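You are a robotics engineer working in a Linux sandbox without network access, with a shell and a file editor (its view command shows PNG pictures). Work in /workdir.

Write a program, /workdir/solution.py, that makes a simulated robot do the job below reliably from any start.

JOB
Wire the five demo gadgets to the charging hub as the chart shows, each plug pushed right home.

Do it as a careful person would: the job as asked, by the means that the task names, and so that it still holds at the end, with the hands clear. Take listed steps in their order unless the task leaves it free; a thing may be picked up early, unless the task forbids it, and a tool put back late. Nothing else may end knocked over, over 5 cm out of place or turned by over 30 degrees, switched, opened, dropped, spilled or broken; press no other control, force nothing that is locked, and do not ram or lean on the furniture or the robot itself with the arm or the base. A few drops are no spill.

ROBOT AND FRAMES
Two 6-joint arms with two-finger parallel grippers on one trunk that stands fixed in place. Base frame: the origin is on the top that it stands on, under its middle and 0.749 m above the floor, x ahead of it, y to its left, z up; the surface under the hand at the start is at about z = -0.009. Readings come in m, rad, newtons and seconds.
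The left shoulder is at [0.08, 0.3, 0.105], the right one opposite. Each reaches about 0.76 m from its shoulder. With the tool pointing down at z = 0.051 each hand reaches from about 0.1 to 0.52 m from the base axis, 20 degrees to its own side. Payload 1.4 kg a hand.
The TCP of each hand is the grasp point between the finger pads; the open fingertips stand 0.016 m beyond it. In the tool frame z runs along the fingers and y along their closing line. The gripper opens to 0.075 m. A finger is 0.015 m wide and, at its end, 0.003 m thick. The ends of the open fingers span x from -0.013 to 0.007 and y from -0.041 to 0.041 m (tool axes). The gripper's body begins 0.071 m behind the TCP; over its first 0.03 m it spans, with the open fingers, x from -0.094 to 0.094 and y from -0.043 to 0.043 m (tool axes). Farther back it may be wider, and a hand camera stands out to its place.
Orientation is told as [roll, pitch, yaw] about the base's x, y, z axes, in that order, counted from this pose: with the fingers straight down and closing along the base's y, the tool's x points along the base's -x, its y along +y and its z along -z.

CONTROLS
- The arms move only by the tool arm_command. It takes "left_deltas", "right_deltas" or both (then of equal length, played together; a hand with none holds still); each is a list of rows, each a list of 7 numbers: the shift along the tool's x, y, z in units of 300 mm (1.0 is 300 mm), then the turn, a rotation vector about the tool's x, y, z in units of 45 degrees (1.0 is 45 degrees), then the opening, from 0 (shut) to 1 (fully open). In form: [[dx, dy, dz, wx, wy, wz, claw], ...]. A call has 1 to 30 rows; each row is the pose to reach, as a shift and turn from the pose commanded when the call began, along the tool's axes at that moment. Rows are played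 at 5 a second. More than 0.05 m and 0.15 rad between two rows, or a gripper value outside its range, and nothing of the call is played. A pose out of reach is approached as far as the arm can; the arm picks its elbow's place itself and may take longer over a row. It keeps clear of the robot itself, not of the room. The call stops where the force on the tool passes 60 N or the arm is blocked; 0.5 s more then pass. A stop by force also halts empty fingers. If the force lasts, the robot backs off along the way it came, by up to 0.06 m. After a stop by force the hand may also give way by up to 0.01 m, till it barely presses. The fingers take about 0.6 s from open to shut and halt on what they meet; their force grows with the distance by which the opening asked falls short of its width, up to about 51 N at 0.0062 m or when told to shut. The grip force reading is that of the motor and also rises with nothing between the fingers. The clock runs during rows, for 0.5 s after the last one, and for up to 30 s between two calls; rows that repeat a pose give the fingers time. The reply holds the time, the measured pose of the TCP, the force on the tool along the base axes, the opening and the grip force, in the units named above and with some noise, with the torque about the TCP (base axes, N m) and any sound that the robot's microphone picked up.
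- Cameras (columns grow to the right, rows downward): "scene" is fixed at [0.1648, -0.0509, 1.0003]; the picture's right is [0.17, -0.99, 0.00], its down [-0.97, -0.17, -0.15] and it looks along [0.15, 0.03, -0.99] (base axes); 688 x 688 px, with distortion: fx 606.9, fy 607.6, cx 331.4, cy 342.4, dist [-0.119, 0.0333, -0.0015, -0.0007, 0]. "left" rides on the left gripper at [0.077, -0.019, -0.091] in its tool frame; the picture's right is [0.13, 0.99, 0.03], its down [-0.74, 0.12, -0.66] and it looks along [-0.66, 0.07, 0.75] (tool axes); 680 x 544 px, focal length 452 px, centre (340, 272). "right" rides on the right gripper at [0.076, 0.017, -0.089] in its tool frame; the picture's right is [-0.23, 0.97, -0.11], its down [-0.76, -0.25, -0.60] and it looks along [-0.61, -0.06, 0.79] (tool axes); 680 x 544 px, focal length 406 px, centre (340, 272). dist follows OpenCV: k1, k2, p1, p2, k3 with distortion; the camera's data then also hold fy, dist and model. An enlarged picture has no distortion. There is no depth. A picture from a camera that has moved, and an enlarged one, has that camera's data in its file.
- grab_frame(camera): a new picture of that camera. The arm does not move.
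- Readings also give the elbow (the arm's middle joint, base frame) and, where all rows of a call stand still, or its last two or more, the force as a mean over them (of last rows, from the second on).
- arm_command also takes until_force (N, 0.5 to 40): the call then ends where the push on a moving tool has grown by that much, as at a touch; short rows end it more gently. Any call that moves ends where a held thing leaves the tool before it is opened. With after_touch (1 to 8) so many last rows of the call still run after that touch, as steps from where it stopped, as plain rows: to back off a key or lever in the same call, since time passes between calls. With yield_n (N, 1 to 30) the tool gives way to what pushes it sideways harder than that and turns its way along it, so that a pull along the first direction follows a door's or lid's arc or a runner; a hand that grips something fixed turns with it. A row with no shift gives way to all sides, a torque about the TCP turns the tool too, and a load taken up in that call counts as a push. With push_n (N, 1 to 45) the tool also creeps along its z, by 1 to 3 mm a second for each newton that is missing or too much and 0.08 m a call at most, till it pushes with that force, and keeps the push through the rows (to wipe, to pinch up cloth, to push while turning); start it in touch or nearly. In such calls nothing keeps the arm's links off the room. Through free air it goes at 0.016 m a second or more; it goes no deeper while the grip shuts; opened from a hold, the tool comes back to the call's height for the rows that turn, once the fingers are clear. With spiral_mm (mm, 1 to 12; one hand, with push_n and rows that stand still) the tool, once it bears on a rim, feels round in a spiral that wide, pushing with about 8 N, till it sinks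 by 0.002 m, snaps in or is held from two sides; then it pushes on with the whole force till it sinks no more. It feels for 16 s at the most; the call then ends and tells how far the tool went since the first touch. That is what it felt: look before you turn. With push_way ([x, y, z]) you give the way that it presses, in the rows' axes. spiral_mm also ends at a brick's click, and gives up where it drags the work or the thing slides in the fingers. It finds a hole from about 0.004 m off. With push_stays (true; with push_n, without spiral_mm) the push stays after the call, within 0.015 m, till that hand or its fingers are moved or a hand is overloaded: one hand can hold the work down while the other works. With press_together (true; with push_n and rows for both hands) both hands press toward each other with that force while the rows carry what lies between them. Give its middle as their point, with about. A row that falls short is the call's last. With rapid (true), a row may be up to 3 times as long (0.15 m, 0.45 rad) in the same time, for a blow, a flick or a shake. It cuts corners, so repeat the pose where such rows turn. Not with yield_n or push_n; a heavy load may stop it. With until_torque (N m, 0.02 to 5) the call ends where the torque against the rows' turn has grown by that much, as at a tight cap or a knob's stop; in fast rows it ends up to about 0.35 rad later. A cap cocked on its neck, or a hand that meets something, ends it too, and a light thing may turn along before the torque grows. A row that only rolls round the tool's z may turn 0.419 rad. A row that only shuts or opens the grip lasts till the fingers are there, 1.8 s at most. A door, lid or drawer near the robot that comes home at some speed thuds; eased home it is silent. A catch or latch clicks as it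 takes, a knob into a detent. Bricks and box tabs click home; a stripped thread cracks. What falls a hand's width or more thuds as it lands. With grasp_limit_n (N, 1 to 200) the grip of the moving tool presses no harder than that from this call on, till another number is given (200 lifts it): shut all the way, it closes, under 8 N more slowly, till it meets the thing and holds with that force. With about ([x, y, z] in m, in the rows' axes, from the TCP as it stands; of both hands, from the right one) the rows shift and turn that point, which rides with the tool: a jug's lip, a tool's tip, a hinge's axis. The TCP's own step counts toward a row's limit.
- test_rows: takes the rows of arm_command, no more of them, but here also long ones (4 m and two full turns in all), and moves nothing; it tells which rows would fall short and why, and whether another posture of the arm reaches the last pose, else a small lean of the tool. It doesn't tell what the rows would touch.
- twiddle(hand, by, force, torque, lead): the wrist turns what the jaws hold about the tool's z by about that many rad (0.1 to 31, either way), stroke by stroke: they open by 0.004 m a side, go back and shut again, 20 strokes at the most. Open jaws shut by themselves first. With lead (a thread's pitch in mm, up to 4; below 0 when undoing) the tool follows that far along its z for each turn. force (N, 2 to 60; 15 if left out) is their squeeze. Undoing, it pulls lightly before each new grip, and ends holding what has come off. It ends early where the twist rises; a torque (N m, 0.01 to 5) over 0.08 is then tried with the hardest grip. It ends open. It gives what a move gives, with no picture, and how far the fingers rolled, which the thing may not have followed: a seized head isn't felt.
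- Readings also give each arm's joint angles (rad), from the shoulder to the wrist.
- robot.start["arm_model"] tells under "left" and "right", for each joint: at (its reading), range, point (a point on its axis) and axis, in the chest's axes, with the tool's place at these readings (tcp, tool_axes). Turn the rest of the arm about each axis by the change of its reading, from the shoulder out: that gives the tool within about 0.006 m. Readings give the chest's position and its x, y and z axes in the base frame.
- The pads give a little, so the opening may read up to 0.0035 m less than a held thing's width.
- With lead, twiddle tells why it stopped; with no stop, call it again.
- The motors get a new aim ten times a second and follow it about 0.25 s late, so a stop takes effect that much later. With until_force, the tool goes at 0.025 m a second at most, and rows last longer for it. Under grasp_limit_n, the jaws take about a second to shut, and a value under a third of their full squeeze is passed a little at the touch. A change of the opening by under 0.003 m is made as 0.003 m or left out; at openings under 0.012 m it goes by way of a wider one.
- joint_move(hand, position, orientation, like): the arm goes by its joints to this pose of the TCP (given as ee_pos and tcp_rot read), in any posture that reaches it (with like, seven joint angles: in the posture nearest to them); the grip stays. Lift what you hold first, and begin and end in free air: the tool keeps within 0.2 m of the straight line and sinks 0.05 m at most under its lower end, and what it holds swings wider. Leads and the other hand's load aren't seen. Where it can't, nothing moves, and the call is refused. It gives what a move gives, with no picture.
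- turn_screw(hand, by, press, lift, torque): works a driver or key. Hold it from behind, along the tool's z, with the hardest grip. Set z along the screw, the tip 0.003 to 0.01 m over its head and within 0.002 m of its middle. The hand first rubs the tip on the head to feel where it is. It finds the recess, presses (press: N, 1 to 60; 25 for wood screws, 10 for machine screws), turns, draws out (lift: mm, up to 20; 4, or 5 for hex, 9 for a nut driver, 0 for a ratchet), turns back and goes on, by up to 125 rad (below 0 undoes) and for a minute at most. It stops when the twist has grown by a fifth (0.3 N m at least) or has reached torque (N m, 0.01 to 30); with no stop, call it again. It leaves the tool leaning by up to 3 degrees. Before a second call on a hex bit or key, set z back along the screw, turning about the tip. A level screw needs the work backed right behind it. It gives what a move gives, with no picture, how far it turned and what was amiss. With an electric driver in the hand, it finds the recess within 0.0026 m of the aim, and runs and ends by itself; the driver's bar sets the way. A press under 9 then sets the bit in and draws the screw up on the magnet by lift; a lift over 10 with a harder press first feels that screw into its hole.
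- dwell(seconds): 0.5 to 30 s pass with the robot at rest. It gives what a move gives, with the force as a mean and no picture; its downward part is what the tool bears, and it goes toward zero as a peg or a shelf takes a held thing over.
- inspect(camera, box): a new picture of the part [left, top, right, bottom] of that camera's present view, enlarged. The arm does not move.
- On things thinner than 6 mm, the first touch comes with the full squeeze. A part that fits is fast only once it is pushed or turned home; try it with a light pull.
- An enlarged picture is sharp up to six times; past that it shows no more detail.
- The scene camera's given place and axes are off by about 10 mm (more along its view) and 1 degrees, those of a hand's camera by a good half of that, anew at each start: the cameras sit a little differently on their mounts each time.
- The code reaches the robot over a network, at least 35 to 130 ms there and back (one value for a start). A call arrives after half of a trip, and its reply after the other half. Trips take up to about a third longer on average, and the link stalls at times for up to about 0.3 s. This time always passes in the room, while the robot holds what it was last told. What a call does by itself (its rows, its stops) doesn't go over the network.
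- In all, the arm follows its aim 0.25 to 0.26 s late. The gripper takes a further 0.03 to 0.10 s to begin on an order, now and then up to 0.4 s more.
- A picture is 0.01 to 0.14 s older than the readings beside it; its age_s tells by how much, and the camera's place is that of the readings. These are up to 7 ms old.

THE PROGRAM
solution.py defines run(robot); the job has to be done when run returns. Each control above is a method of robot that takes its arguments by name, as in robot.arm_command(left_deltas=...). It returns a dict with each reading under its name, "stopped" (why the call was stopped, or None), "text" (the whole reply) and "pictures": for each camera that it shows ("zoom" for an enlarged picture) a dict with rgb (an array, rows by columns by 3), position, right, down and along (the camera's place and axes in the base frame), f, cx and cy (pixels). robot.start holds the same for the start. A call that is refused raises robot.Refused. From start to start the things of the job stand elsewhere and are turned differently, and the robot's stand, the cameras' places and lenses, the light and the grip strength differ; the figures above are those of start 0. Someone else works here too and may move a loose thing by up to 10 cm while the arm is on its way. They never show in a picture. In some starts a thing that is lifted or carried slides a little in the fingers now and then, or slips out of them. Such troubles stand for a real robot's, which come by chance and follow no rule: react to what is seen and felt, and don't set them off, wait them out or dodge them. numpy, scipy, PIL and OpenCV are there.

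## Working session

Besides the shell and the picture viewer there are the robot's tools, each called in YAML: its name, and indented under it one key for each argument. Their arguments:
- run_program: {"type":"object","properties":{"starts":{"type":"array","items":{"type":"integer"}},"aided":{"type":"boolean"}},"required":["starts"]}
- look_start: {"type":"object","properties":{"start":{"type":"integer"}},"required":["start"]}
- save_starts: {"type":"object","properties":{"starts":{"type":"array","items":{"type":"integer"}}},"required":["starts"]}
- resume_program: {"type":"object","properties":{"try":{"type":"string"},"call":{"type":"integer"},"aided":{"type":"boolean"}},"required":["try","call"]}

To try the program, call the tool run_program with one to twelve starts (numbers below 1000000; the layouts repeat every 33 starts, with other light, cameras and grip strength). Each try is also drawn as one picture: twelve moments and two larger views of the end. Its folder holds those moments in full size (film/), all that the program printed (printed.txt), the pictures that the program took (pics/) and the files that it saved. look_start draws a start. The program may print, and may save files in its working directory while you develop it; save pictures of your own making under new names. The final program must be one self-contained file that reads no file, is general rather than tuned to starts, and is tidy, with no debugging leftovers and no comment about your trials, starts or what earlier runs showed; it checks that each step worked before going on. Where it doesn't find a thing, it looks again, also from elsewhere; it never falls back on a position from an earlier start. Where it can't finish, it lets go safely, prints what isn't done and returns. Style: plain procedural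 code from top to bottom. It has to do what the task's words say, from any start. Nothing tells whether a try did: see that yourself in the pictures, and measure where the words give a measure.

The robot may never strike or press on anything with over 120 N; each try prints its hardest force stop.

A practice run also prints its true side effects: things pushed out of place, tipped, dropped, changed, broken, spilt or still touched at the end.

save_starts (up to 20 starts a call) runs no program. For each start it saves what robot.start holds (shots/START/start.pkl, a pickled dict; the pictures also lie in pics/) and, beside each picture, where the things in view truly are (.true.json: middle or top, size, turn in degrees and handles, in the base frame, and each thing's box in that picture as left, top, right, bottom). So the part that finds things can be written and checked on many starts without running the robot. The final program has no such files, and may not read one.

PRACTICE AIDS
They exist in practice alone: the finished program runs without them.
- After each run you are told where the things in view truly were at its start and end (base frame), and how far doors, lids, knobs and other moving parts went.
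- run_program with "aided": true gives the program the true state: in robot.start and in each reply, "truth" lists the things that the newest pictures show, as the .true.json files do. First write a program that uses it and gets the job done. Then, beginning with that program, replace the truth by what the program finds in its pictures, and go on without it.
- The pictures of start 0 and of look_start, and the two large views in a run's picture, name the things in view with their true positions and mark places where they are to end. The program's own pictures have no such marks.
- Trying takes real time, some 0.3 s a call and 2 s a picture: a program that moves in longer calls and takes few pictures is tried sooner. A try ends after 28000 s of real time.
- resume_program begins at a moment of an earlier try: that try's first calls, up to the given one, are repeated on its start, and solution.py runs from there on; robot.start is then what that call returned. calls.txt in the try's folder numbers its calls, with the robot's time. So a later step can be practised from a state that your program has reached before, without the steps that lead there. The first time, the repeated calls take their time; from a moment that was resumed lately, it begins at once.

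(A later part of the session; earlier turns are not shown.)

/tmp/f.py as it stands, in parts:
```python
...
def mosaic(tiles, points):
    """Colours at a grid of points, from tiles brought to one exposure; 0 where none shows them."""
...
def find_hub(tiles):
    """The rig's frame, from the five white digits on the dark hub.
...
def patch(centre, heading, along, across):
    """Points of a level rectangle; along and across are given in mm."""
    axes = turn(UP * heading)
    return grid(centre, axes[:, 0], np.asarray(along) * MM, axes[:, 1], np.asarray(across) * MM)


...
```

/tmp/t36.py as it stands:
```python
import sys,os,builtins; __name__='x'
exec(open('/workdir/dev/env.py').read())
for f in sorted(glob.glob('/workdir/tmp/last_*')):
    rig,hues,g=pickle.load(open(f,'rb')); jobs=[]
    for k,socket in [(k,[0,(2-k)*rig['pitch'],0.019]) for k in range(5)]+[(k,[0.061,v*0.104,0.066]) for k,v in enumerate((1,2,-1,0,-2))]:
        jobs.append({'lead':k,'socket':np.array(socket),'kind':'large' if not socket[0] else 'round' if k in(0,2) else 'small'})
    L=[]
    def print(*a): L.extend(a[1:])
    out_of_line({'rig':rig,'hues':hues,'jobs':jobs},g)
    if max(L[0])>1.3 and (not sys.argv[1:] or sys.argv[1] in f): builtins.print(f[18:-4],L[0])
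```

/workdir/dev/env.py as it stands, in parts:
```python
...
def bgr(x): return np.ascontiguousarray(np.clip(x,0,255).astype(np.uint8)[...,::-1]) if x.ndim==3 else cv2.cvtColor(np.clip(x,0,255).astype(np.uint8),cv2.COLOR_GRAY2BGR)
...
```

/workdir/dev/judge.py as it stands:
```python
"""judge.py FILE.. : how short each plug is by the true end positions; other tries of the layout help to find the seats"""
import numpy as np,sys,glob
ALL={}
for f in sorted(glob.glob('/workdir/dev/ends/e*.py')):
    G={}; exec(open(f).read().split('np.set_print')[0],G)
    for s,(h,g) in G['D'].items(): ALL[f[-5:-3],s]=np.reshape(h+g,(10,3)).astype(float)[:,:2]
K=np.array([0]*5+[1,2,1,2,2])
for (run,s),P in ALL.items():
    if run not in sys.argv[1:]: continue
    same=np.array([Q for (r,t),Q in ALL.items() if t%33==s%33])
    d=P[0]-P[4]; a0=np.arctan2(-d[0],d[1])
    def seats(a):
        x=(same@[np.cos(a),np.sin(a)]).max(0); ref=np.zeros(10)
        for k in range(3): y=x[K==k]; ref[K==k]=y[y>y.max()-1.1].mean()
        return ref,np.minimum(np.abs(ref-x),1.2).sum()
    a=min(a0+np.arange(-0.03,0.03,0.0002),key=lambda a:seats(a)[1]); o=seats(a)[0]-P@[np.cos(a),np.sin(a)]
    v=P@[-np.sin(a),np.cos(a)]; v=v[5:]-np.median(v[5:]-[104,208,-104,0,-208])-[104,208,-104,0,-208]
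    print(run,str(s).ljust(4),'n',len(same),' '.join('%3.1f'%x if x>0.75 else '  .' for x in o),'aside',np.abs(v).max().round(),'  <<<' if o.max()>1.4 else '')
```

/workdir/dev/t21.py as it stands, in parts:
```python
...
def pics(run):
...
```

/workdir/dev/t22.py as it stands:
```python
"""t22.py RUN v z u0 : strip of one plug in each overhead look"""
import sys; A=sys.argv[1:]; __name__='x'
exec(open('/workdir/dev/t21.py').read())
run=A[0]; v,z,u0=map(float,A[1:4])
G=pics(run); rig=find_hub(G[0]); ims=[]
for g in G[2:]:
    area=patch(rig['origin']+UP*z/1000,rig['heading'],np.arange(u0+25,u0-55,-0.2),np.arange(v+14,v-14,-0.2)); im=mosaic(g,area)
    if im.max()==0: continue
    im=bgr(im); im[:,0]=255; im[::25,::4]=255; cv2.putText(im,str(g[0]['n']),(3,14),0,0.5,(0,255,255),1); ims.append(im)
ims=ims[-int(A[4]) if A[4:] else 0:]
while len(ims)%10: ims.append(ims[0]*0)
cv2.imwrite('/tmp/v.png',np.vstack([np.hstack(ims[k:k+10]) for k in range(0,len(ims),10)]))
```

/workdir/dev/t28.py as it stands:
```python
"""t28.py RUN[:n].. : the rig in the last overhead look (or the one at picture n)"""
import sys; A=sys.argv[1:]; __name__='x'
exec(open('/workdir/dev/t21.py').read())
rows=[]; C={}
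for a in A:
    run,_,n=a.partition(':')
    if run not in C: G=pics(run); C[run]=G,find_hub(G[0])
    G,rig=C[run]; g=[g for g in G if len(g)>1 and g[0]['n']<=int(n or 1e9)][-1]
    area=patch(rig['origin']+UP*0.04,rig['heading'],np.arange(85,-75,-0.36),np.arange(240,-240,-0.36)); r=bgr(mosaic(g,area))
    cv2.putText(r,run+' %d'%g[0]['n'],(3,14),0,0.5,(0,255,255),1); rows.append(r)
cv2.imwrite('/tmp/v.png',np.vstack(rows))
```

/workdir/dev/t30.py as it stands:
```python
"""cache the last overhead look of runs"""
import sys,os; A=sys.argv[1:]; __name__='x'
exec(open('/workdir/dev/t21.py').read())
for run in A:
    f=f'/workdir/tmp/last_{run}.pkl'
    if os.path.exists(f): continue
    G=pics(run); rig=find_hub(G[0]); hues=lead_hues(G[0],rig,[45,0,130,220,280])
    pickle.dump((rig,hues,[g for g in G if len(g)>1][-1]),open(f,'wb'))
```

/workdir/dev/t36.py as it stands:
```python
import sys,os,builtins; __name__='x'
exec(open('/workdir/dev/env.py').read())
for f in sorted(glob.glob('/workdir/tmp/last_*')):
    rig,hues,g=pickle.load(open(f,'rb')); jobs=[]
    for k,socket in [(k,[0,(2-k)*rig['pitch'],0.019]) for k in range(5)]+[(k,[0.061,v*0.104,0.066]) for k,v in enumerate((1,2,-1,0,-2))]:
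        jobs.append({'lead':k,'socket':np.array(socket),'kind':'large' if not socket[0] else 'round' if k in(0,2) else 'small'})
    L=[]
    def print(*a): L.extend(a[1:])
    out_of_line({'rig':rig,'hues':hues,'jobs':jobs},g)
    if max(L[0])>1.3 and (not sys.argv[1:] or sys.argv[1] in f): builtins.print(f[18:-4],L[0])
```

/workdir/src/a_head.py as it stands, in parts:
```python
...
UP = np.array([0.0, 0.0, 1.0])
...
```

run_program:
  starts: [224,225,226,227,228,229,230,231,232,236,247,256]

```text
start 224: the program ran to its end; ended at 1031 s after 795 calls; force stops 0; side effects: none; picture: runs/074_start224/film.png
truly, at the start (base frame, m): yellow lead middle [0.313, 0.092, 0.002]; yellow large plug middle [0.325, 0.251, 0.004], turned 30.0 degrees; yellow round plug middle [0.29, -0.073, 0.005], turned -173.0 degrees; red lead middle [0.168, -0.017, 0.002]; red large plug middle [0.187, 0.141, 0.004], turned -27.0 degrees; red small plug middle [0.15, -0.182, 0.004], turned 164.0 degrees; green lead middle [0.362, -0.083, 0.002]; green large plug middle [0.326, 0.073, 0.004], turned 48.0 degrees; green round plug middle [0.323, -0.228, 0.005], turned 143.0 degrees; blue lead middle [0.225, -0.097, 0.002]; blue large plug middle [0.247, 0.072, 0.004], turned -6.0 degrees; blue small plug middle [0.207, -0.266, 0.004], turned 172.0 degrees; purple lead middle [0.223, 0.077, 0.002]; purple large plug middle [0.209, 0.239, 0.004], turned 26.0 degrees; purple small plug middle [0.206, -0.092, 0.004], turned 179.0 degrees; camera module middle [0.366, -0.422, 0.014], turned -92.0 degrees
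truly, at the end (base frame, m): yellow lead middle [0.345, 0.049, 0.036]; yellow large plug middle [0.357, 0.086, 0.018], turned -88.0 degrees; yellow round plug middle [0.419, 0.106, 0.066], turned 80.0 degrees; red lead middle [0.319, 0.119, 0.051]; red large plug middle [0.356, 0.046, 0.019], turned -94.0 degrees; red small plug middle [0.422, 0.209, 0.066], turned -91.0 degrees; green lead middle [0.344, -0.045, 0.033]; green large plug middle [0.354, 0.004, 0.018], turned 88.0 degrees; green round plug middle [0.41, -0.102, 0.065], turned 85.0 degrees; blue lead middle [0.307, -0.037, 0.04]; blue large plug middle [0.352, -0.037, 0.018], turned -94.0 degrees; blue small plug middle [0.413, 0.002, 0.064], turned -92.0 degrees; purple lead middle [0.295, -0.155, 0.026]; purple large plug middle [0.351, -0.079, 0.019], turned -92.0 degrees; purple small plug middle [0.405, -0.206, 0.065], turned -92.0 degrees; chassis middle [0.24, -0.547, 0.01], turned -81.0 degrees
Plugged in, but not right home: the hub end of lead 4.

start 225: the program ran to its end; ended at 1415 s after 1233 calls; force stops 0; side effects: none; picture: runs/074_start225/film.png
truly, at the start (base frame, m): yellow lead middle [0.294, -0.039, -0.003]; yellow large plug middle [0.286, 0.131, -0.003], turned 0.0 degrees; yellow round plug middle [0.299, -0.21, -0.001], turned 176.0 degrees; red lead middle [0.101, -0.017, -0.004]; red large plug middle [0.077, 0.15, -0.003], turned -1.0 degrees; red small plug middle [0.148, -0.178, -0.002], turned -180.0 degrees; green lead middle [0.186, 0.013, -0.004]; green large plug middle [0.147, 0.176, -0.003], turned 15.0 degrees; green round plug middle [0.182, -0.156, -0.001], turned 170.0 degrees; blue lead middle [0.282, -0.12, -0.003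]; blue large plug middle [0.283, 0.049, -0.001], turned 10.0 degrees; blue small plug middle [0.267, -0.289, -0.002], turned 178.0 degrees; purple lead middle [0.251, 0.148, -0.004]; purple large plug middle [0.279, 0.313, -0.003], turned -19.0 degrees; purple small plug middle [0.257, -0.014, -0.002], turned 166.0 degrees; wiring chart middle [0.549, 0.078, 0.207], turned -92.0 degrees
truly, at the end (base frame, m): yellow lead middle [0.277, 0.064, 0.027]; yellow large plug middle [0.298, 0.098, 0.012], turned -91.0 degrees; yellow round plug middle [0.361, 0.119, 0.059], turned -91.0 degrees; red lead middle [0.251, 0.141, 0.048]; red large plug middle [0.298, 0.057, 0.012], turned -91.0 degrees; red small plug middle [0.359, 0.223, 0.059], turned -90.0 degrees; green lead middle [0.251, -0.05, 0.029]; green large plug middle [0.297, 0.016, 0.012], turned -91.0 degrees; green round plug middle [0.357, -0.089, 0.059], turned -90.0 degrees; blue lead middle [0.273, -0.049, 0.024]; blue large plug middle [0.296, -0.026, 0.012], turned -91.0 degrees; blue small plug middle [0.356, 0.015, 0.059], turned -92.0 degrees; purple lead middle [0.249, -0.154, 0.018]; purple large plug middle [0.296, -0.067, 0.012], turned -91.0 degrees; purple small plug middle [0.353, -0.193, 0.059], turned -91.0 degrees; chassis middle [0.195, -0.551, 0.004], turned -86.0 degrees

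start 226: the program ran to its end; ended at 859 s after 694 calls; force stops 0; side effects: none; picture: runs/074_start226/film.png
truly, at the start (base frame, m): yellow lead middle [0.395, 0.17, -0.002]; yellow large plug middle [0.394, 0.322, -0.003], turned 46.0 degrees; yellow round plug middle [0.382, 0.002, -0.002], turned 179.0 degrees; red lead middle [0.12, 0.048, -0.005]; red large plug middle [0.203, 0.189, -0.004], turned -49.0 degrees; red small plug middle [0.127, -0.11, -0.004], turned -153.0 degrees; green lead middle [0.368, -0.07, -0.005]; green large plug middle [0.367, 0.102, -0.003], turned 0.0 degrees; green round plug middle [0.359, -0.242, -0.002], turned 175.0 degrees; blue lead middle [0.348, 0.084, -0.005]; blue large plug middle [0.409, 0.243, -0.004], turned -18.0 degrees; blue small plug middle [0.322, -0.079, -0.004], turned -173.0 degrees; purple lead middle [0.378, 0.013, -0.003]; purple large plug middle [0.423, 0.172, -0.004], turned -12.0 degrees; purple small plug middle [0.394, -0.134, -0.003], turned -145.0 degrees; camera module middle [0.35, -0.369, 0.007], turned -101.0 degrees
truly, at the end (base frame, m): yellow lead middle [0.364, 0.166, 0.033]; yellow large plug middle [0.415, 0.14, 0.012], turned -101.0 degrees; yellow round plug middle [0.479, 0.145, 0.059], turned -101.0 degrees; red lead middle [0.382, 0.206, 0.025]; red large plug middle [0.407, 0.097, 0.012], turned -101.0 degrees; red small plug middle [0.498, 0.247, 0.058], turned -100.0 degrees; green lead middle [0.334, -0.004, 0.018]; green large plug middle [0.399, 0.055, 0.012], turned -101.0 degrees; green round plug middle [0.44, -0.059, 0.058], turned -101.0 degrees; blue lead middle [0.343, 0.034, 0.023]; blue large plug middle [0.391, 0.012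, 0.012], turned -101.0 degrees; blue small plug middle [0.459, 0.043, 0.059], turned 79.0 degrees; purple lead middle [0.318, -0.087, 0.021]; purple large plug middle [0.382, -0.031, 0.012], turned -100.0 degrees; purple small plug middle [0.42, -0.161, 0.057], turned -101.0 degrees; chassis middle [0.197, -0.479, 0.003], turned -72.0 degrees

start 227: the program ran to its end; ended at 824 s after 623 calls; force stops 0; side effects: none; picture: runs/074_start227/film.png
truly, at the start (base frame, m): yellow lead middle [0.332, 0.065, 0.0]; yellow large plug middle [0.317, 0.224, 0.001], turned 37.0 degrees; yellow round plug middle [0.303, -0.102, 0.002], turned 160.0 degrees; red lead middle [0.16, -0.137, -0.001]; red large plug middle [0.098, 0.019, 0.001], turned -1.0 degrees; red small plug middle [0.242, -0.286, 0.001], turned -156.0 degrees; green lead middle [0.336, -0.081, -0.001]; green large plug middle [0.331, 0.09, 0.001], turned 0.0 degrees; green round plug middle [0.342, -0.255, 0.002], turned -179.0 degrees; blue lead middle [0.232, -0.05, -0.001]; blue large plug middle [0.177, 0.11, 0.001], turned 27.0 degrees; blue small plug middle [0.282, -0.208, 0.001], turned -160.0 degrees; purple lead middle [0.231, 0.099, 0.0]; purple large plug middle [0.203, 0.263, 0.001], turned 16.0 degrees; purple small plug middle [0.181, -0.05, 0.001], turned 129.0 degrees; front cover middle [0.309, -0.468, 0.006], turned -112.0 degrees
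truly, at the end (base frame, m): yellow lead middle [0.33, 0.022, 0.023]; yellow large plug middle [0.359, 0.059, 0.016], turned -88.0 degrees; yellow round plug middle [0.417, 0.078, 0.063], turned -87.0 degrees; red lead middle [0.307, 0.111, 0.037]; red large plug middle [0.359, 0.017, 0.015], turned -90.0 degrees; red small plug middle [0.416, 0.183, 0.063], turned -88.0 degrees; green lead middle [0.313, -0.088, 0.015]; green large plug middle [0.36, -0.026, 0.016], turned -90.0 degrees; green round plug middle [0.423, -0.129, 0.063], turned -88.0 degrees; blue lead middle [0.309, -0.039, 0.024]; blue large plug middle [0.361, -0.069, 0.016], turned -89.0 degrees; blue small plug middle [0.421, -0.025, 0.062], turned -89.0 degrees; purple lead middle [0.312, -0.19, 0.023]; purple large plug middle [0.361, -0.112, 0.016], turned -89.0 degrees; purple small plug middle [0.426, -0.233, 0.062], turned -87.0 degrees; chassis middle [0.27, -0.562, 0.007], turned -129.0 degrees

start 228: the program ran to its end; ended at 869 s after 698 calls; force stops 0; side effects: none; picture: runs/074_start228/film.png
truly, at the start (base frame, m): yellow lead middle [0.384, 0.084, -0.004]; yellow large plug middle [0.428, 0.246, -0.002], turned -18.0 degrees; yellow round plug middle [0.365, -0.088, -0.001], turned 169.0 degrees; red lead middle [0.099, -0.077, -0.004]; red large plug middle [0.143, 0.073, -0.002], turned -47.0 degrees; red small plug middle [0.161, -0.217, -0.002], turned -122.0 degrees; green lead middle [0.255, -0.023, -0.004]; green large plug middle [0.339, 0.12, -0.002], turned -34.0 degrees; green round plug middle [0.246, -0.183, -0.001], turned -161.0 degrees; blue lead middle [0.306, -0.118, -0.004]; blue large plug middle [0.35, 0.036,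 -0.002], turned -41.0 degrees; blue small plug middle [0.272, -0.274, -0.002], turned 137.0 degrees; purple lead middle [0.239, 0.031, -0.004]; purple large plug middle [0.254, 0.191, -0.002], turned 13.0 degrees; purple small plug middle [0.161, -0.117, -0.002], turned 153.0 degrees; camera module middle [0.334, -0.437, 0.008], turned -101.0 degrees
truly, at the end (base frame, m): yellow lead middle [0.355, 0.053, 0.014]; yellow large plug middle [0.399, 0.067, 0.012], turned -101.0 degrees; yellow round plug middle [0.46, 0.078, 0.06], turned -101.0 degrees; red lead middle [0.361, 0.133, 0.031]; red large plug middle [0.391, 0.027, 0.012], turned -101.0 degrees; red small plug middle [0.48, 0.18, 0.06], turned -100.0 degrees; green lead middle [0.318, -0.063, 0.018]; green large plug middle [0.384, -0.014, 0.012], turned -100.0 degrees; green round plug middle [0.421, -0.127, 0.06], turned -100.0 degrees; blue lead middle [0.328, -0.05, 0.021]; blue large plug middle [0.376, -0.054, 0.012], turned -101.0 degrees; blue small plug middle [0.441, -0.025, 0.059], turned -100.0 degrees; purple lead middle [0.3, -0.159, 0.029]; purple large plug middle [0.368, -0.094, 0.012], turned -101.0 degrees; purple small plug middle [0.403, -0.229, 0.059], turned -100.0 degrees; chassis middle [0.197, -0.56, 0.004], turned -99.0 degrees

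start 229: the program ran to its end; ended at 749 s after 619 calls; force stops 0; side effects: none; picture: runs/074_start229/film.png
truly, at the start (base frame, m): yellow lead middle [0.311, 0.206, -0.006]; yellow large plug middle [0.276, 0.371, -0.004], turned 2.0 degrees; yellow round plug middle [0.316, 0.035, -0.002], turned 170.0 degrees; red lead middle [0.173, 0.044, -0.006]; red large plug middle [0.194, 0.208, -0.004], turned -15.0 degrees; red small plug middle [0.233, -0.097, -0.004], turned -129.0 degrees; green lead middle [0.354, 0.086, -0.005]; green large plug middle [0.379, 0.249, -0.004], turned -1.0 degrees; green round plug middle [0.321, -0.08, -0.002], turned 167.0 degrees; blue lead middle [0.285, -0.073, -0.006]; blue large plug middle [0.301, 0.086, -0.004], turned -27.0 degrees; blue small plug middle [0.36, -0.215, -0.004], turned -139.0 degrees; purple lead middle [0.212, 0.148, -0.006]; purple large plug middle [0.202, 0.317, -0.004], turned 5.0 degrees; purple small plug middle [0.215, -0.021, -0.004], turned -172.0 degrees; camera module middle [0.388, -0.364, 0.007], turned -92.0 degrees
truly, at the end (base frame, m): yellow lead middle [0.344, 0.129, 0.019]; yellow large plug middle [0.379, 0.147, 0.011], turned -93.0 degrees; yellow round plug middle [0.439, 0.163, 0.059], turned 3.0 degrees; red lead middle [0.334, 0.206, 0.033]; red large plug middle [0.378, 0.105, 0.011], turned -93.0 degrees; red small plug middle [0.445, 0.267, 0.059], turned -92.0 degrees; green lead middle [0.341, 0.027, 0.018]; green large plug middle [0.376, 0.063, 0.011], turned -94.0 degrees; green round plug middle [0.43, -0.045, 0.059], turned 90.0 degrees; blue lead middle [0.323, 0.016, 0.031]; blue large plug middle [0.374, 0.02, 0.011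], turned -93.0 degrees; blue small plug middle [0.436, 0.059, 0.058], turned -91.0 degrees; purple lead middle [0.317, -0.099, 0.021]; purple large plug middle [0.372, -0.022, 0.011], turned -92.0 degrees; purple small plug middle [0.427, -0.148, 0.058], turned -92.0 degrees; chassis middle [0.251, -0.483, 0.003], turned -80.0 degrees

start 230: the program ran to its end; ended at 1188 s after 974 calls; force stops 0; side effects: none; picture: runs/074_start230/film.png
truly, at the start (base frame, m): yellow lead middle [0.275, 0.215, -0.007]; yellow large plug middle [0.218, 0.369, -0.006], turned 38.0 degrees; yellow round plug middle [0.295, 0.043, -0.004], turned -173.0 degrees; red lead middle [0.239, 0.112, -0.007]; red large plug middle [0.219, 0.28, -0.006], turned 3.0 degrees; red small plug middle [0.262, -0.055, -0.006], turned -169.0 degrees; green lead middle [0.286, 0.052, -0.007]; green large plug middle [0.254, 0.22, -0.006], turned 12.0 degrees; green round plug middle [0.318, -0.119, -0.004], turned -169.0 degrees; blue lead middle [0.235, -0.034, -0.008]; blue large plug middle [0.18, 0.127, -0.006], turned 19.0 degrees; blue small plug middle [0.29, -0.196, -0.006], turned -161.0 degrees; purple lead middle [0.095, 0.07, -0.008]; purple large plug middle [0.16, 0.223, -0.006], turned -12.0 degrees; purple small plug middle [0.09, -0.086, -0.006], turned -153.0 degrees; camera module middle [0.426, -0.289, 0.004], turned -77.0 degrees
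truly, at the end (base frame, m): yellow lead middle [0.245, 0.195, 0.016]; yellow large plug middle [0.279, 0.198, 0.009], turned -77.0 degrees; yellow round plug middle [0.33, 0.232, 0.057], turned -77.0 degrees; red lead middle [0.271, 0.211, 0.028]; red large plug middle [0.289, 0.158, 0.009], turned -76.0 degrees; red small plug middle [0.307, 0.334, 0.056], turned -78.0 degrees; green lead middle [0.262, 0.037, 0.012]; green large plug middle [0.298, 0.118, 0.009], turned -77.0 degrees; green round plug middle [0.378, 0.029, 0.057], turned -75.0 degrees; blue lead middle [0.258, 0.062, 0.029]; blue large plug middle [0.308, 0.078, 0.009], turned -78.0 degrees; blue small plug middle [0.356, 0.131, 0.056], turned -76.0 degrees; purple lead middle [0.283, -0.049, 0.019]; purple large plug middle [0.318, 0.037, 0.009], turned -76.0 degrees; purple small plug middle [0.404, -0.071, 0.056], turned -76.0 degrees; chassis middle [0.343, -0.452, 0.001], turned -83.0 degrees

start 231: the program ran to its end; ended at 1025 s after 941 calls; force stops 0; side effects: none; picture: runs/074_start231/film.png
truly, at the start (base frame, m): yellow lead middle [0.343, 0.021, -0.004]; yellow large plug middle [0.339, 0.185, -0.004], turned 28.0 degrees; yellow round plug middle [0.331, -0.149, -0.003], turned 179.0 degrees; red lead middle [0.174, 0.006, -0.007]; red large plug middle [0.11, 0.142, -0.005], turned 57.0 degrees; red small plug middle [0.19, -0.157, -0.005], turned -164.0 degrees; green lead middle [0.374, -0.079, -0.007]; green large plug middle [0.354, 0.091, -0.005], turned 7.0 degrees; green round plug middle [0.394, -0.25, -0.003], turned -173.0 degrees; blue lead middle [0.279, -0.004, -0.006]; blue large plug middle [0.289, 0.164, -0.005], turned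 -5.0 degrees; blue small plug middle [0.317, -0.164, -0.005], turned -152.0 degrees; purple lead middle [0.265, 0.083, -0.007]; purple large plug middle [0.328, 0.239, -0.005], turned -18.0 degrees; purple small plug middle [0.198, -0.072, -0.005], turned 157.0 degrees; camera module middle [0.477, -0.416, 0.006], turned -80.0 degrees
truly, at the end (base frame, m): yellow lead middle [0.304, 0.106, 0.03]; yellow large plug middle [0.357, 0.077, 0.01], turned -80.0 degrees; yellow round plug middle [0.411, 0.11, 0.058], turned 100.0 degrees; red lead middle [0.299, 0.128, 0.026]; red large plug middle [0.364, 0.037, 0.01], turned -80.0 degrees; red small plug middle [0.392, 0.212, 0.057], turned -80.0 degrees; green lead middle [0.332, -0.08, 0.014]; green large plug middle [0.371, -0.003, 0.009], turned -80.0 degrees; green round plug middle [0.448, -0.095, 0.057], turned -79.0 degrees; blue lead middle [0.34, -0.063, 0.016]; blue large plug middle [0.379, -0.043, 0.009], turned -82.0 degrees; blue small plug middle [0.429, 0.006, 0.057], turned -78.0 degrees; purple lead middle [0.376, -0.176, 0.028]; purple large plug middle [0.386, -0.084, 0.01], turned -79.0 degrees; purple small plug middle [0.466, -0.197, 0.057], turned -81.0 degrees; front cover middle [0.349, -0.452, 0.001], turned -104.0 degrees

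start 232: the program ran to its end; ended at 905 s after 741 calls; force stops 0; side effects: none; picture: runs/074_start232/film.png
truly, at the start (base frame, m): yellow lead middle [0.32, 0.073, -0.006]; yellow large plug middle [0.384, 0.231, -0.004], turned -22.0 degrees; yellow round plug middle [0.254, -0.088, -0.002], turned 158.0 degrees; red lead middle [0.193, -0.076, -0.005]; red large plug middle [0.177, 0.084, -0.004], turned 24.0 degrees; red small plug middle [0.247, -0.211, -0.004], turned -122.0 degrees; green lead middle [0.343, -0.043, -0.005]; green large plug middle [0.363, 0.119, -0.004], turned -1.0 degrees; green round plug middle [0.348, -0.208, -0.002], turned 163.0 degrees; blue lead middle [0.227, -0.002, -0.006]; blue large plug middle [0.199, 0.166, -0.004], turned 9.0 degrees; blue small plug middle [0.254, -0.171, -0.004], turned -171.0 degrees; purple lead middle [0.202, -0.004, -0.004]; purple large plug middle [0.274, 0.145, -0.004], turned -45.0 degrees; purple small plug middle [0.138, -0.156, -0.003], turned 136.0 degrees; camera module middle [0.32, -0.395, 0.006], turned -100.0 degrees
truly, at the end (base frame, m): yellow lead middle [0.321, 0.109, 0.028]; yellow large plug middle [0.378, 0.11, 0.01], turned -102.0 degrees; yellow round plug middle [0.438, 0.122, 0.059], turned -99.0 degrees; red lead middle [0.342, 0.177, 0.023]; red large plug middle [0.371, 0.069, 0.01], turned -100.0 degrees; red small plug middle [0.457, 0.224, 0.058], turned -99.0 degrees; green lead middle [0.303, -0.042, 0.013]; green large plug middle [0.364, 0.029, 0.011], turned -99.0 degrees; green round plug middle [0.403, -0.084, 0.059], turned -97.0 degrees; blue lead middle [0.338, -0.036, 0.015]; blue large plug middle [0.357, -0.011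, 0.011], turned -100.0 degrees; blue small plug middle [0.422, 0.019, 0.058], turned -99.0 degrees; purple lead middle [0.321, -0.11, 0.013]; purple large plug middle [0.35, -0.051, 0.011], turned 81.0 degrees; purple small plug middle [0.387, -0.186, 0.058], turned -100.0 degrees; chassis middle [0.166, -0.496, 0.003], turned -96.0 degrees

start 236: the program ran to its end; ended at 1232 s after 1078 calls; force stops 0; side effects: none; picture: runs/074_start236/film.png
truly, at the start (base frame, m): yellow lead middle [0.268, -0.056, 0.004]; yellow large plug middle [0.215, 0.082, 0.004], turned 27.0 degrees; yellow round plug middle [0.309, -0.218, 0.003], turned -170.0 degrees; red lead middle [0.161, -0.193, 0.001]; red large plug middle [0.139, -0.041, 0.002], turned -18.0 degrees; red small plug middle [0.255, -0.313, 0.004], turned -124.0 degrees; green lead middle [0.269, -0.138, 0.002]; green large plug middle [0.174, -0.003, 0.002], turned 50.0 degrees; green round plug middle [0.316, -0.302, 0.003], turned -170.0 degrees; blue lead middle [0.246, -0.131, 0.002]; blue large plug middle [0.21, 0.017, 0.002], turned 30.0 degrees; blue small plug middle [0.165, -0.25, 0.002], turned 113.0 degrees; purple lead middle [0.251, -0.084, 0.002]; purple large plug middle [0.304, 0.056, 0.004], turned -58.0 degrees; purple small plug middle [0.227, -0.252, 0.003], turned 174.0 degrees; camera module middle [0.329, -0.499, 0.012], turned -92.0 degrees
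truly, at the end (base frame, m): yellow lead middle [0.279, -0.021, 0.036]; yellow large plug middle [0.313, 0.008, 0.017], turned -87.0 degrees; yellow round plug middle [0.373, 0.029, 0.064], turned 88.0 degrees; red lead middle [0.277, 0.072, 0.028]; red large plug middle [0.312, -0.032, 0.016], turned -92.0 degrees; red small plug middle [0.376, 0.133, 0.063], turned -91.0 degrees; green lead middle [0.266, -0.119, 0.022]; green large plug middle [0.311, -0.073, 0.017], turned -93.0 degrees; green round plug middle [0.367, -0.179, 0.064], turned -91.0 degrees; blue lead middle [0.262, -0.084, 0.031]; blue large plug middle [0.31, -0.114, 0.016], turned -93.0 degrees; blue small plug middle [0.37, -0.075, 0.063], turned -90.0 degrees; purple lead middle [0.259, -0.234, 0.02]; purple large plug middle [0.308, -0.155, 0.017], turned -91.0 degrees; purple small plug middle [0.365, -0.283, 0.063], turned -91.0 degrees; front cover middle [0.205, -0.51, 0.007], turned -114.0 degrees

start 247: the program ran to its end; ended at 866 s after 708 calls; force stops 0; side effects: none; picture: runs/074_start247/film.png
truly, at the start (base frame, m): yellow lead middle [0.365, 0.111, -0.005]; yellow large plug middle [0.344, 0.27, -0.003], turned -8.0 degrees; yellow round plug middle [0.374, -0.058, -0.002], turned 180.0 degrees; red lead middle [0.196, -0.077, -0.006]; red large plug middle [0.216, 0.081, -0.004], turned -23.0 degrees; red small plug middle [0.266, -0.223, -0.004], turned -142.0 degrees; green lead middle [0.304, -0.135, -0.006]; green large plug middle [0.333, 0.03, -0.004], turned -9.0 degrees; green round plug middle [0.348, -0.275, -0.002], turned -112.0 degrees; blue lead middle [0.379, -0.018, -0.005]; blue large plug middle [0.35, 0.149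, -0.004], turned 13.0 degrees; blue small plug middle [0.391, -0.189, -0.004], turned -178.0 degrees; purple lead middle [0.267, 0.12, -0.006]; purple large plug middle [0.247, 0.286, -0.004], turned -12.0 degrees; purple small plug middle [0.275, -0.041, -0.004], turned 149.0 degrees; camera module middle [0.469, -0.441, 0.007], turned -83.0 degrees
truly, at the end (base frame, m): yellow lead middle [0.322, 0.065, 0.037]; yellow large plug middle [0.376, 0.058, 0.011], turned -83.0 degrees; yellow round plug middle [0.432, 0.087, 0.058], turned -83.0 degrees; red lead middle [0.326, 0.085, 0.043]; red large plug middle [0.381, 0.017, 0.011], turned -83.0 degrees; red small plug middle [0.418, 0.19, 0.059], turned -82.0 degrees; green lead middle [0.343, -0.099, 0.015]; green large plug middle [0.386, -0.024, 0.01], turned -82.0 degrees; green round plug middle [0.459, -0.119, 0.058], turned -82.0 degrees; blue lead middle [0.34, -0.068, 0.018]; blue large plug middle [0.391, -0.064, 0.011], turned -85.0 degrees; blue small plug middle [0.444, -0.016, 0.058], turned -82.0 degrees; purple lead middle [0.354, -0.191, 0.022]; purple large plug middle [0.397, -0.105, 0.011], turned -83.0 degrees; purple small plug middle [0.471, -0.222, 0.058], turned -82.0 degrees; chassis middle [0.35, -0.581, 0.003], turned -88.0 degrees

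start 256: the program ran to its end; ended at 881 s after 693 calls; force stops 0; side effects: none; picture: runs/074_start256/film.png
truly, at the start (base frame, m): yellow lead middle [0.335, 0.101, -0.004]; yellow large plug middle [0.385, 0.264, -0.003], turned -17.0 degrees; yellow round plug middle [0.285, -0.065, -0.001], turned 163.0 degrees; red lead middle [0.179, 0.085, -0.005]; red large plug middle [0.12, 0.242, -0.003], turned 18.0 degrees; red small plug middle [0.187, -0.08, -0.003], turned 163.0 degrees; green lead middle [0.354, 0.035, -0.002]; green large plug middle [0.34, 0.202, -0.002], turned 10.0 degrees; green round plug middle [0.358, -0.121, 0.0], turned -132.0 degrees; blue lead middle [0.241, 0.049, -0.005]; blue large plug middle [0.247, 0.219, -0.003], turned -3.0 degrees; blue small plug middle [0.237, -0.12, -0.003], turned 166.0 degrees; purple lead middle [0.36, 0.138, 0.003]; purple large plug middle [0.353, 0.307, -0.003], turned -2.0 degrees; purple small plug middle [0.391, -0.025, 0.032], turned -162.0 degrees; phone battery middle [0.27, -0.515, 0.008], turned -104.0 degrees
truly, at the end (base frame, m): yellow lead middle [0.348, 0.112, 0.02]; yellow large plug middle [0.4, 0.109, 0.012], turned -106.0 degrees; yellow round plug middle [0.461, 0.116, 0.06], turned -104.0 degrees; red lead middle [0.368, 0.177, 0.026]; red large plug middle [0.39, 0.069, 0.012], turned -105.0 degrees; red small plug middle [0.488, 0.217, 0.06], turned -104.0 degrees; green lead middle [0.364, -0.012, 0.02]; green large plug middle [0.38, 0.03, 0.012], turned -105.0 degrees; green round plug middle [0.41, -0.086, 0.06], turned -103.0 degrees; blue lead middle [0.321, -0.006, 0.034]; blue large plug middle [0.37, -0.01, 0.012], turned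 -105.0 degrees; blue small plug middle [0.437, 0.015, 0.06], turned -104.0 degrees; purple lead middle [0.29, -0.112, 0.019]; purple large plug middle [0.36, -0.049, 0.011], turned -104.0 degrees; purple small plug middle [0.385, -0.186, 0.059], turned -104.0 degrees; chassis middle [0.157, -0.496, 0.004], turned -88.0 degrees
```

```bash
cd /workdir && cat > dev/ends/e74.py <<'EOF'
D={224:([357,86,18,356,46,19,354,4,18,352,-37,18,351,-79,19],[419,106,66,422,209,66,410,-102,65,413,2,64,405,-206,65]),
225:([298,98,12,298,57,12,297,16,12,296,-26,12,296,-67,12],[361,119,59,359,223,59,357,-89,59,356,15,59,353,-193,59]),
226:([415,140,12,407,97,12,399,55,12,391,12,12,382,-31,12],[479,145,59,498,247,58,440,-59,58,459,43,59,420,-161,57]),
227:([359,59,16,359,17,15,360,-26,16,361,-69,16,361,-112,16],[417,78,63,416,183,63,423,-129,63,421,-25,62,426,-233,62]),
228:([399,67,12,391,27,12,384,-14,12,376,-54,12,368,-94,12],[460,78,60,480,180,60,421,-127,60,441,-25,59,403,-229,59]),
229:([379,147,11,378,105,11,376,63,11,374,20,11,372,-22,11],[439,163,59,445,267,59,430,-45,59,436,59,58,427,-148,58]),
230:([279,198,9,289,158,9,298,118,9,308,78,9,318,37,9],[330,232,57,307,334,56,378,29,57,356,131,56,404,-71,56]),
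231:([357,77,10,364,37,10,371,-3,9,379,-43,9,386,-84,10],[411,110,58,392,212,57,448,-95,57,429,6,57,466,-197,57]),
232:([378,110,10,371,69,10,364,29,11,357,-11,11,350,-51,11],[438,122,59,457,224,58,403,-84,59,422,19,58,387,-186,58]),
236:([313,8,17,312,-32,16,311,-73,17,310,-114,16,308,-155,17],[373,29,64,376,133,63,367,-179,64,370,-75,63,365,-283,63]),
247:([376,58,11,381,17,11,386,-24,10,391,-64,11,397,-105,11],[432,87,58,418,190,59,459,-119,58,444,-16,58,471,-222,58]),
256:([400,109,12,390,69,12,380,30,12,370,-10,12,360,-49,11],[461,116,60,488,217,60,410,-86,60,437,15,60,385,-186,59])}
EOF
python3 dev/judge.py 74; for d in runs/074_*; do [ -s $d/printed.txt ] && echo "== $d: $(cat $d/printed.txt | head -5)"; done; timeout 500 python3 dev/t24.py $(ls runs | grep ^074_); grep -h -E "^ *(D=\{)?(26|59|92|125):" dev/ends/*.py
```

```text
74 224  n 1   .   .   .   .   .   .   .   .   .   . aside 1.0 
74 225  n 3   .   .   .   .   .   .   .   .   .   . aside 0.0 
74 226  n 3   .   .   .   .   .   .   .   .   .   . aside 0.0 
74 227  n 2   .   . 0.8 0.8 1.8 1.0   .   .   .   . aside 1.0   <<<
74 228  n 2   .   .   .   .   .   .   .   .   .   . aside 0.0 
74 229  n 3   .   .   .   .   .   .   .   .   .   . aside 1.0 
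74 230  n 2   .   .   .   .   .   .   .   .   .   . aside 1.0 
74 231  n 2   .   .   .   .   .   .   .   .   .   . aside 1.0 
74 232  n 3   .   .   .   .   .   .   .   .   .   . aside 1.0 
74 236  n 4   .   .   .   . 1.0   .   .   .   .   . aside 0.0 
74 247  n 3   .   .   .   .   . 0.8   .   .   .   . aside 0.0 
74 256  n 4   .   .   .   .   .   .   .   .   .   . aside 1.0 
== runs/074_start224: Plugged in, but not right home: the hub end of lead 4.
074_224 0.6(0.8) 0.0 0.0 1.2(2.2) 0.0 0.4(1.2) 0.0 0.6 0.6(1.2) 0.2
074_225 0.0 0.0 0.0 0.2 0.0 0.0 0.0 0.0 0.2 0.0
074_226 0.0 0.0 0.0 0.0 0.0 0.0 0.0 0.0 0.0 0.4(1.2)
074_227 0.0 0.0(1.0) 0.2 0.0 0.0 0.4 0.0 0.0 0.2 0.0
074_228 0.0 0.0 0.0 0.0 0.0 0.0 0.0 0.0 0.2 0.0
074_229 0.2 0.0 0.4 0.0 0.0 0.2 0.0 0.2 0.2 0.0
074_230 0.0 0.0 0.0 0.0 0.0 0.2 0.0 0.2 0.2 0.0
074_231 0.0 0.0 0.2 0.4 0.0 0.0 0.0 0.0 0.2 0.2
074_232 0.2 0.0 0.2 0.0 0.0 0.2 0.0 0.2 0.2 0.0
074_236 0.4 0.0 0.2 0.0 0.0 0.0 0.0 0.0 0.0 0.0
074_247 0.0 0.0 0.4 0.0 0.0 0.0 0.0 0.0 0.2 0.0
074_256 0.0 0.0 0.0 0.0 0.0 0.0 0.0 0.0 0.0 0.0
```

```bash
cd /workdir && timeout 500 python3 dev/t30.py $(ls runs | grep ^074_) >/tmp/t30.txt 2>&1; python3 dev/t36.py 074; python3 dev/t22.py 074_start224 -41 19 0 10; cp /tmp/v.png /tmp/a.png; python3 dev/t28.py 074_start224; python3 -c "
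import cv2,numpy as np
a=cv2.imread('/tmp/a.png')[30:360]; b=cv2.imread('/tmp/v.png'); b=np.pad(b,((0,0),(0,a.shape[1]-b.shape[1]),(0,0)))
cv2.imwrite('/tmp/v.png',np.vstack([a,b]))"
```

```text
074_start227 [-0.3, 0.4, 0.0, -0.6, 0.7, 1.8, 0.0, 0.0, 0.0, 0.0]
```

View /tmp/v.png

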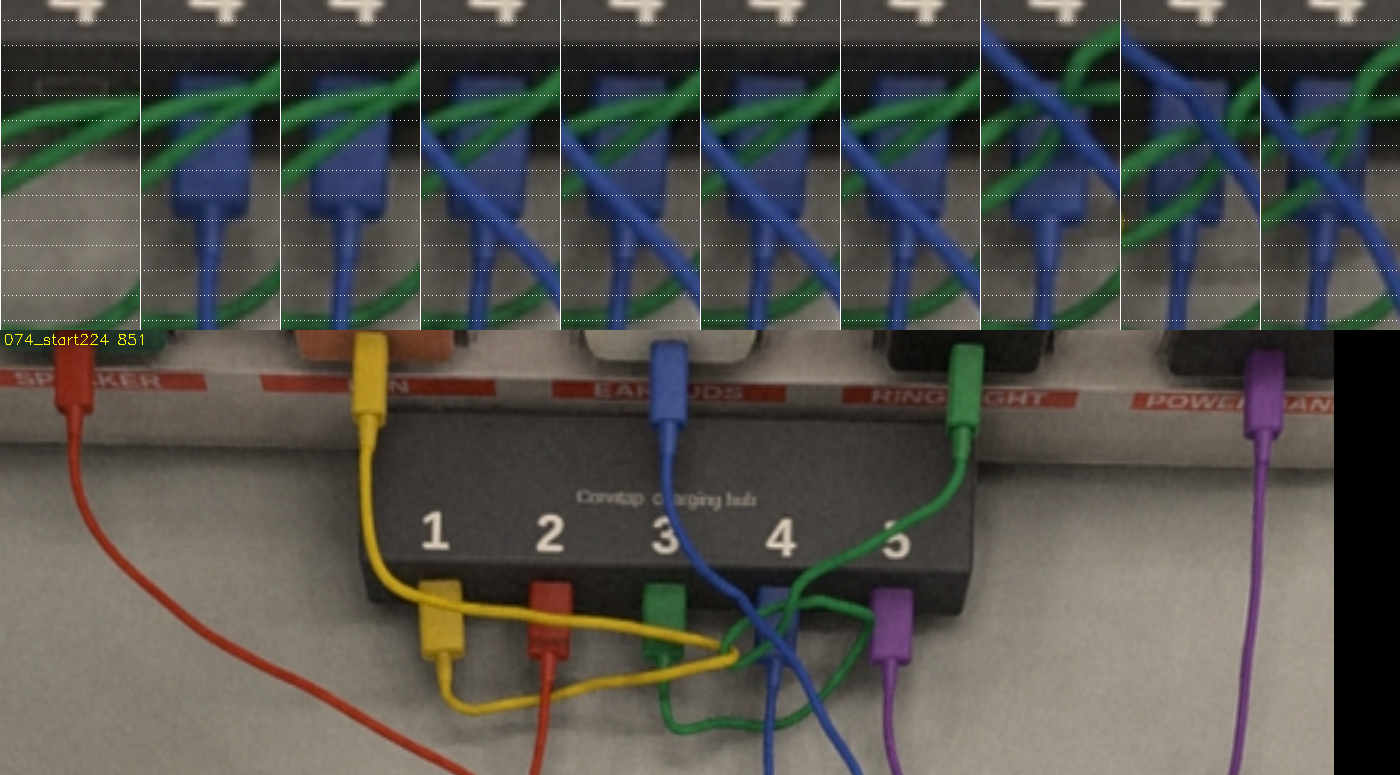

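```bash
cd /workdir && grep -h -o -E "(^|[ {,])(29|62|95|128|227):\(\[[^)]*\)" dev/ends/*.py; cat > dev/t40.py <<'EOF'
"""t40.py RUN.. : the ten plugs' fronts in the last look"""
import sys; A=sys.argv[1:]; __name__='x'
exec(open('/workdir/dev/t21.py').read())
rows=[]
for run in A:
    G=pics(run); rig=find_hub(G[0]); g=[g for g in G if len(g)>1][-1]; ims=[]
    for u0,v,z in [(0,(2-k)*rig['pitch']*1000,19) for k in range(5)]+[(61,v*104,66) for v in (1,2,-1,0,-2)]:
        im=bgr(mosaic(g,patch(rig['origin']+UP*z/1000,rig['heading'],np.arange(u0+22,u0-34,-0.2),np.arange(v+14,v-14,-0.2)))); im[:,0]=255; im[::25,::4]=255; ims.append(im[:,:140])
    r=np.hstack(ims); cv2.putText(r,run,(3,14),0,0.5,(0,255,255),1); rows.append(r)
cv2.imwrite('/tmp/v.png',np.vstack(rows))
EOF
python3 dev/t40.py 074_start227 068_start95
```

```text
{95:([359,59,16,360,17,16,360,-26,16,362,-69,16,362,-112,17],[418,79,63,416,183,63,423,-129,64,421,-25,62,426,-233,62])
227:([359,59,16,359,17,15,360,-26,16,361,-69,16,361,-112,16],[417,78,63,416,183,63,423,-129,63,421,-25,62,426,-233,62])
```

View /tmp/v.png

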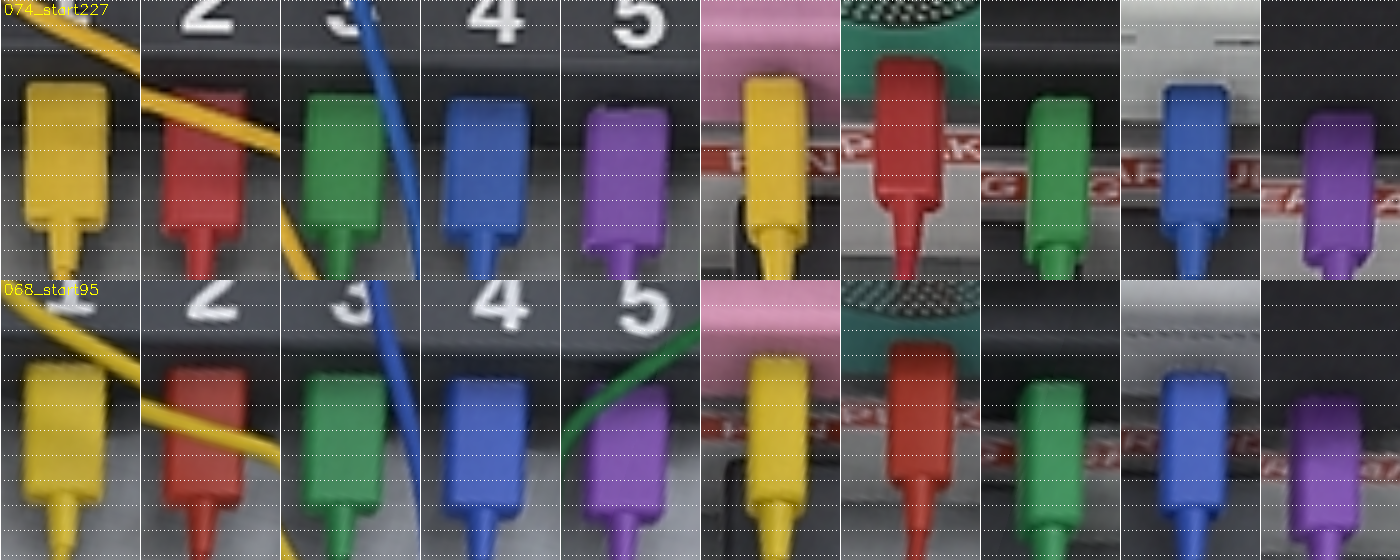

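```bash
cd /workdir && ls dev/*.py | tr '\n' ' '; echo; grep -E -i 'firm|probe|depth|TRUE' runs/070_start124/out.txt | cut -c1-170 | head -44; diff <(cat runs/070_start124/solution.py) <(cat runs/069_start124/solution.py) | grep -v DEV | head -50
```

```text
dev/base.py dev/brief.py dev/cal.py dev/e1.py dev/e10.py dev/e11.py dev/e12.py dev/e13.py dev/e14.py dev/e15.py dev/e16.py dev/e2.py dev/e3.py dev/e30.py dev/e31.py dev/e4.py dev/e40.py dev/e41.py dev/e5.py dev/e50.py dev/e51.py dev/e6.py dev/e7.py dev/e8.py dev/e9.py dev/ed.py dev/ends.py dev/env.py dev/ins.py dev/judge.py dev/kin.py dev/lint.py dev/mock.py dev/mont.py dev/res.py dev/roll.py dev/seat.py dev/seq.py dev/stack.py dev/sum.py dev/t1.py dev/t10.py dev/t11.py dev/t12.py dev/t13.py dev/t14.py dev/t15.py dev/t16.py dev/t17.py dev/t18.py dev/t19.py dev/t2.py dev/t20.py dev/t21.py dev/t22.py dev/t23.py dev/t24.py dev/t25.py dev/t26.py dev/t27.py dev/t28.py dev/t29.py dev/t3.py dev/t30.py dev/t31.py dev/t32.py dev/t36.py dev/t4.py dev/t40.py dev/t9.py dev/tail.py dev/v.py dev/vis0.py dev/xprobe.py dev/xres.py 
[63 78]   gadget round [0.4 0.91] 6.4 [-2.1 -0.9] True
[64 78]   gadget small [1 0.54] -1.2 [-2.2 -1.9] True
[65 78]   gadget small [1 0.41] -1.8 [-2.3 0.2] True
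[74 92]   gadget round [0.31 0.91] 0.2 [-2.3 0.2] True
[75 92]   gadget small [1 0.22] -6.8 [-5.1 0.6] True
[76 92]   gadget small [1 0.4] -5.3 [0.1 -0.2] True
[192 215] PROBE green large A 0 h0 f0 ([377 30 12] -13 92) B 0 h2.4 f-5 C 0 h0.3 f-1 D 0 h0.6 f-2 E 0 h-14.2 f2 ([377 30 12] -14 92)
[192 215] RESULT the hub end of lead 3 True
[235 264] PROBE yellow large A 0 h0 f-0 ([399 116 14] -15 86) B 0 h-0.5 f1 C 0 h0 f-3 D 0 h6.3 f-1 E 0 h-5.1 f1 ([399 116 14] -15 87)
[235 264] RESULT the hub end of lead 1 True
[281 320] PROBE yellow round A 0 h0 f-2 ([464 115 60] -14 87) B -3.1 h-3.1 f-0 C -1.2 h-0.5 f-3 D -1 h6.2 f-2 E -1 h-3.6 f3 ([463 115 59] -13 89)
[281 320] RESULT the gadget end of lead 1 True
[434 491] PROBE green round A 0 h0 f1 ([413 -86 59] -15 90) B 0 h1.5 f-10 C 0 h0.2 f0 D 0 h0.6 f1 E 0 h-12.6 f1 ([413 -86 59] -16 90)
[434 491] RESULT the gadget end of lead 3 True
[480 547] PROBE blue large A 0 h0 f-1 ([366 -12 13] -14 91) B 0 h2.4 f-6 C 0 h0.6 f-1 D 0 h2.5 f0 E 0 h-13.6 f1 ([366 -12 13] -14 90)
[480 547] RESULT the hub end of lead 4 True
[525 589]   handed True
[555 635] PROBE blue small A 0 h0 f-3 ([437 15 59] -14 89) B 0 h1.5 f-8 C 0 h0.4 f-3 D 0 h1.2 f-1 E 0 h-13.1 f0 ([437 15 59] -14 89)
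[555 635] RESULT the gadget end of lead 4 True
[639 736] PROBE purple small A 0 h0 f-2 ([385 -186 59] -14 89) B 0 h1.3 f-8 C 0 h0.1 f-1 D 0 h0.7 f-3 E 0 h-16.3 f0 ([385 -186 59] -14 90)
[639 736] RESULT the gadget end of lead 5 True
[706 811] PROBE purple large A 0 h0 f-3 ([354 -55 13] -13 92) B 1 h1.9 f-6 C 0 h-0.1 f-1 D 0.7 h-0.9 f-1 E 0.7 h-12.9 f-0 ([355 -54 13] -16 91)
[706 811] RESULT the hub end of lead 5 True
[889 1008] PROBE red large A 0 h0 f0 ([388 73 14] -15 86) B 0 h-0.5 f0 C 0 h0 f-2 D 0 h4.2 f-1 E 0 h-6.3 f1 ([388 73 14] -15 88)
[889 1008] RESULT the hub end of lead 2 True
[945 1080] PROBE red small A 0 h0 f2 ([488 218 61] -18 85) B -1 h-1.1 f0 C 0 h0.1 f-3 D 0.2 h4.4 f-3 E 0.2 h-4.5 f1 ([488 217 59] -16 90)
[945 1080] RESULT the gadget end of lead 2 True
213d212
217d215
582d579
644d640
744d739
756d750
802d795
851d843
869d860
928d918
958d947
969d957
986d973
993d979
997d982
1073d1057
1105d1088
1120d1102
1141,1142d1122
1154d1133
1184d1162
1197d1174
1243d1219
1373d1348
1377d1351
1383d1356
1736d1708
1738d1709
1753d1723
1771d1740
1779d1747
1781d1748
1789d1755
1812d1777
1818d1782
1820d1783
1838d1800
1843d1804
1858d1818
1861d1820
1874d1832
1881d1838
1951d1907
1978d1933
1994d1948
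1999d1952
2002d1954
2010d1961
2030d1980
2032d1981
```

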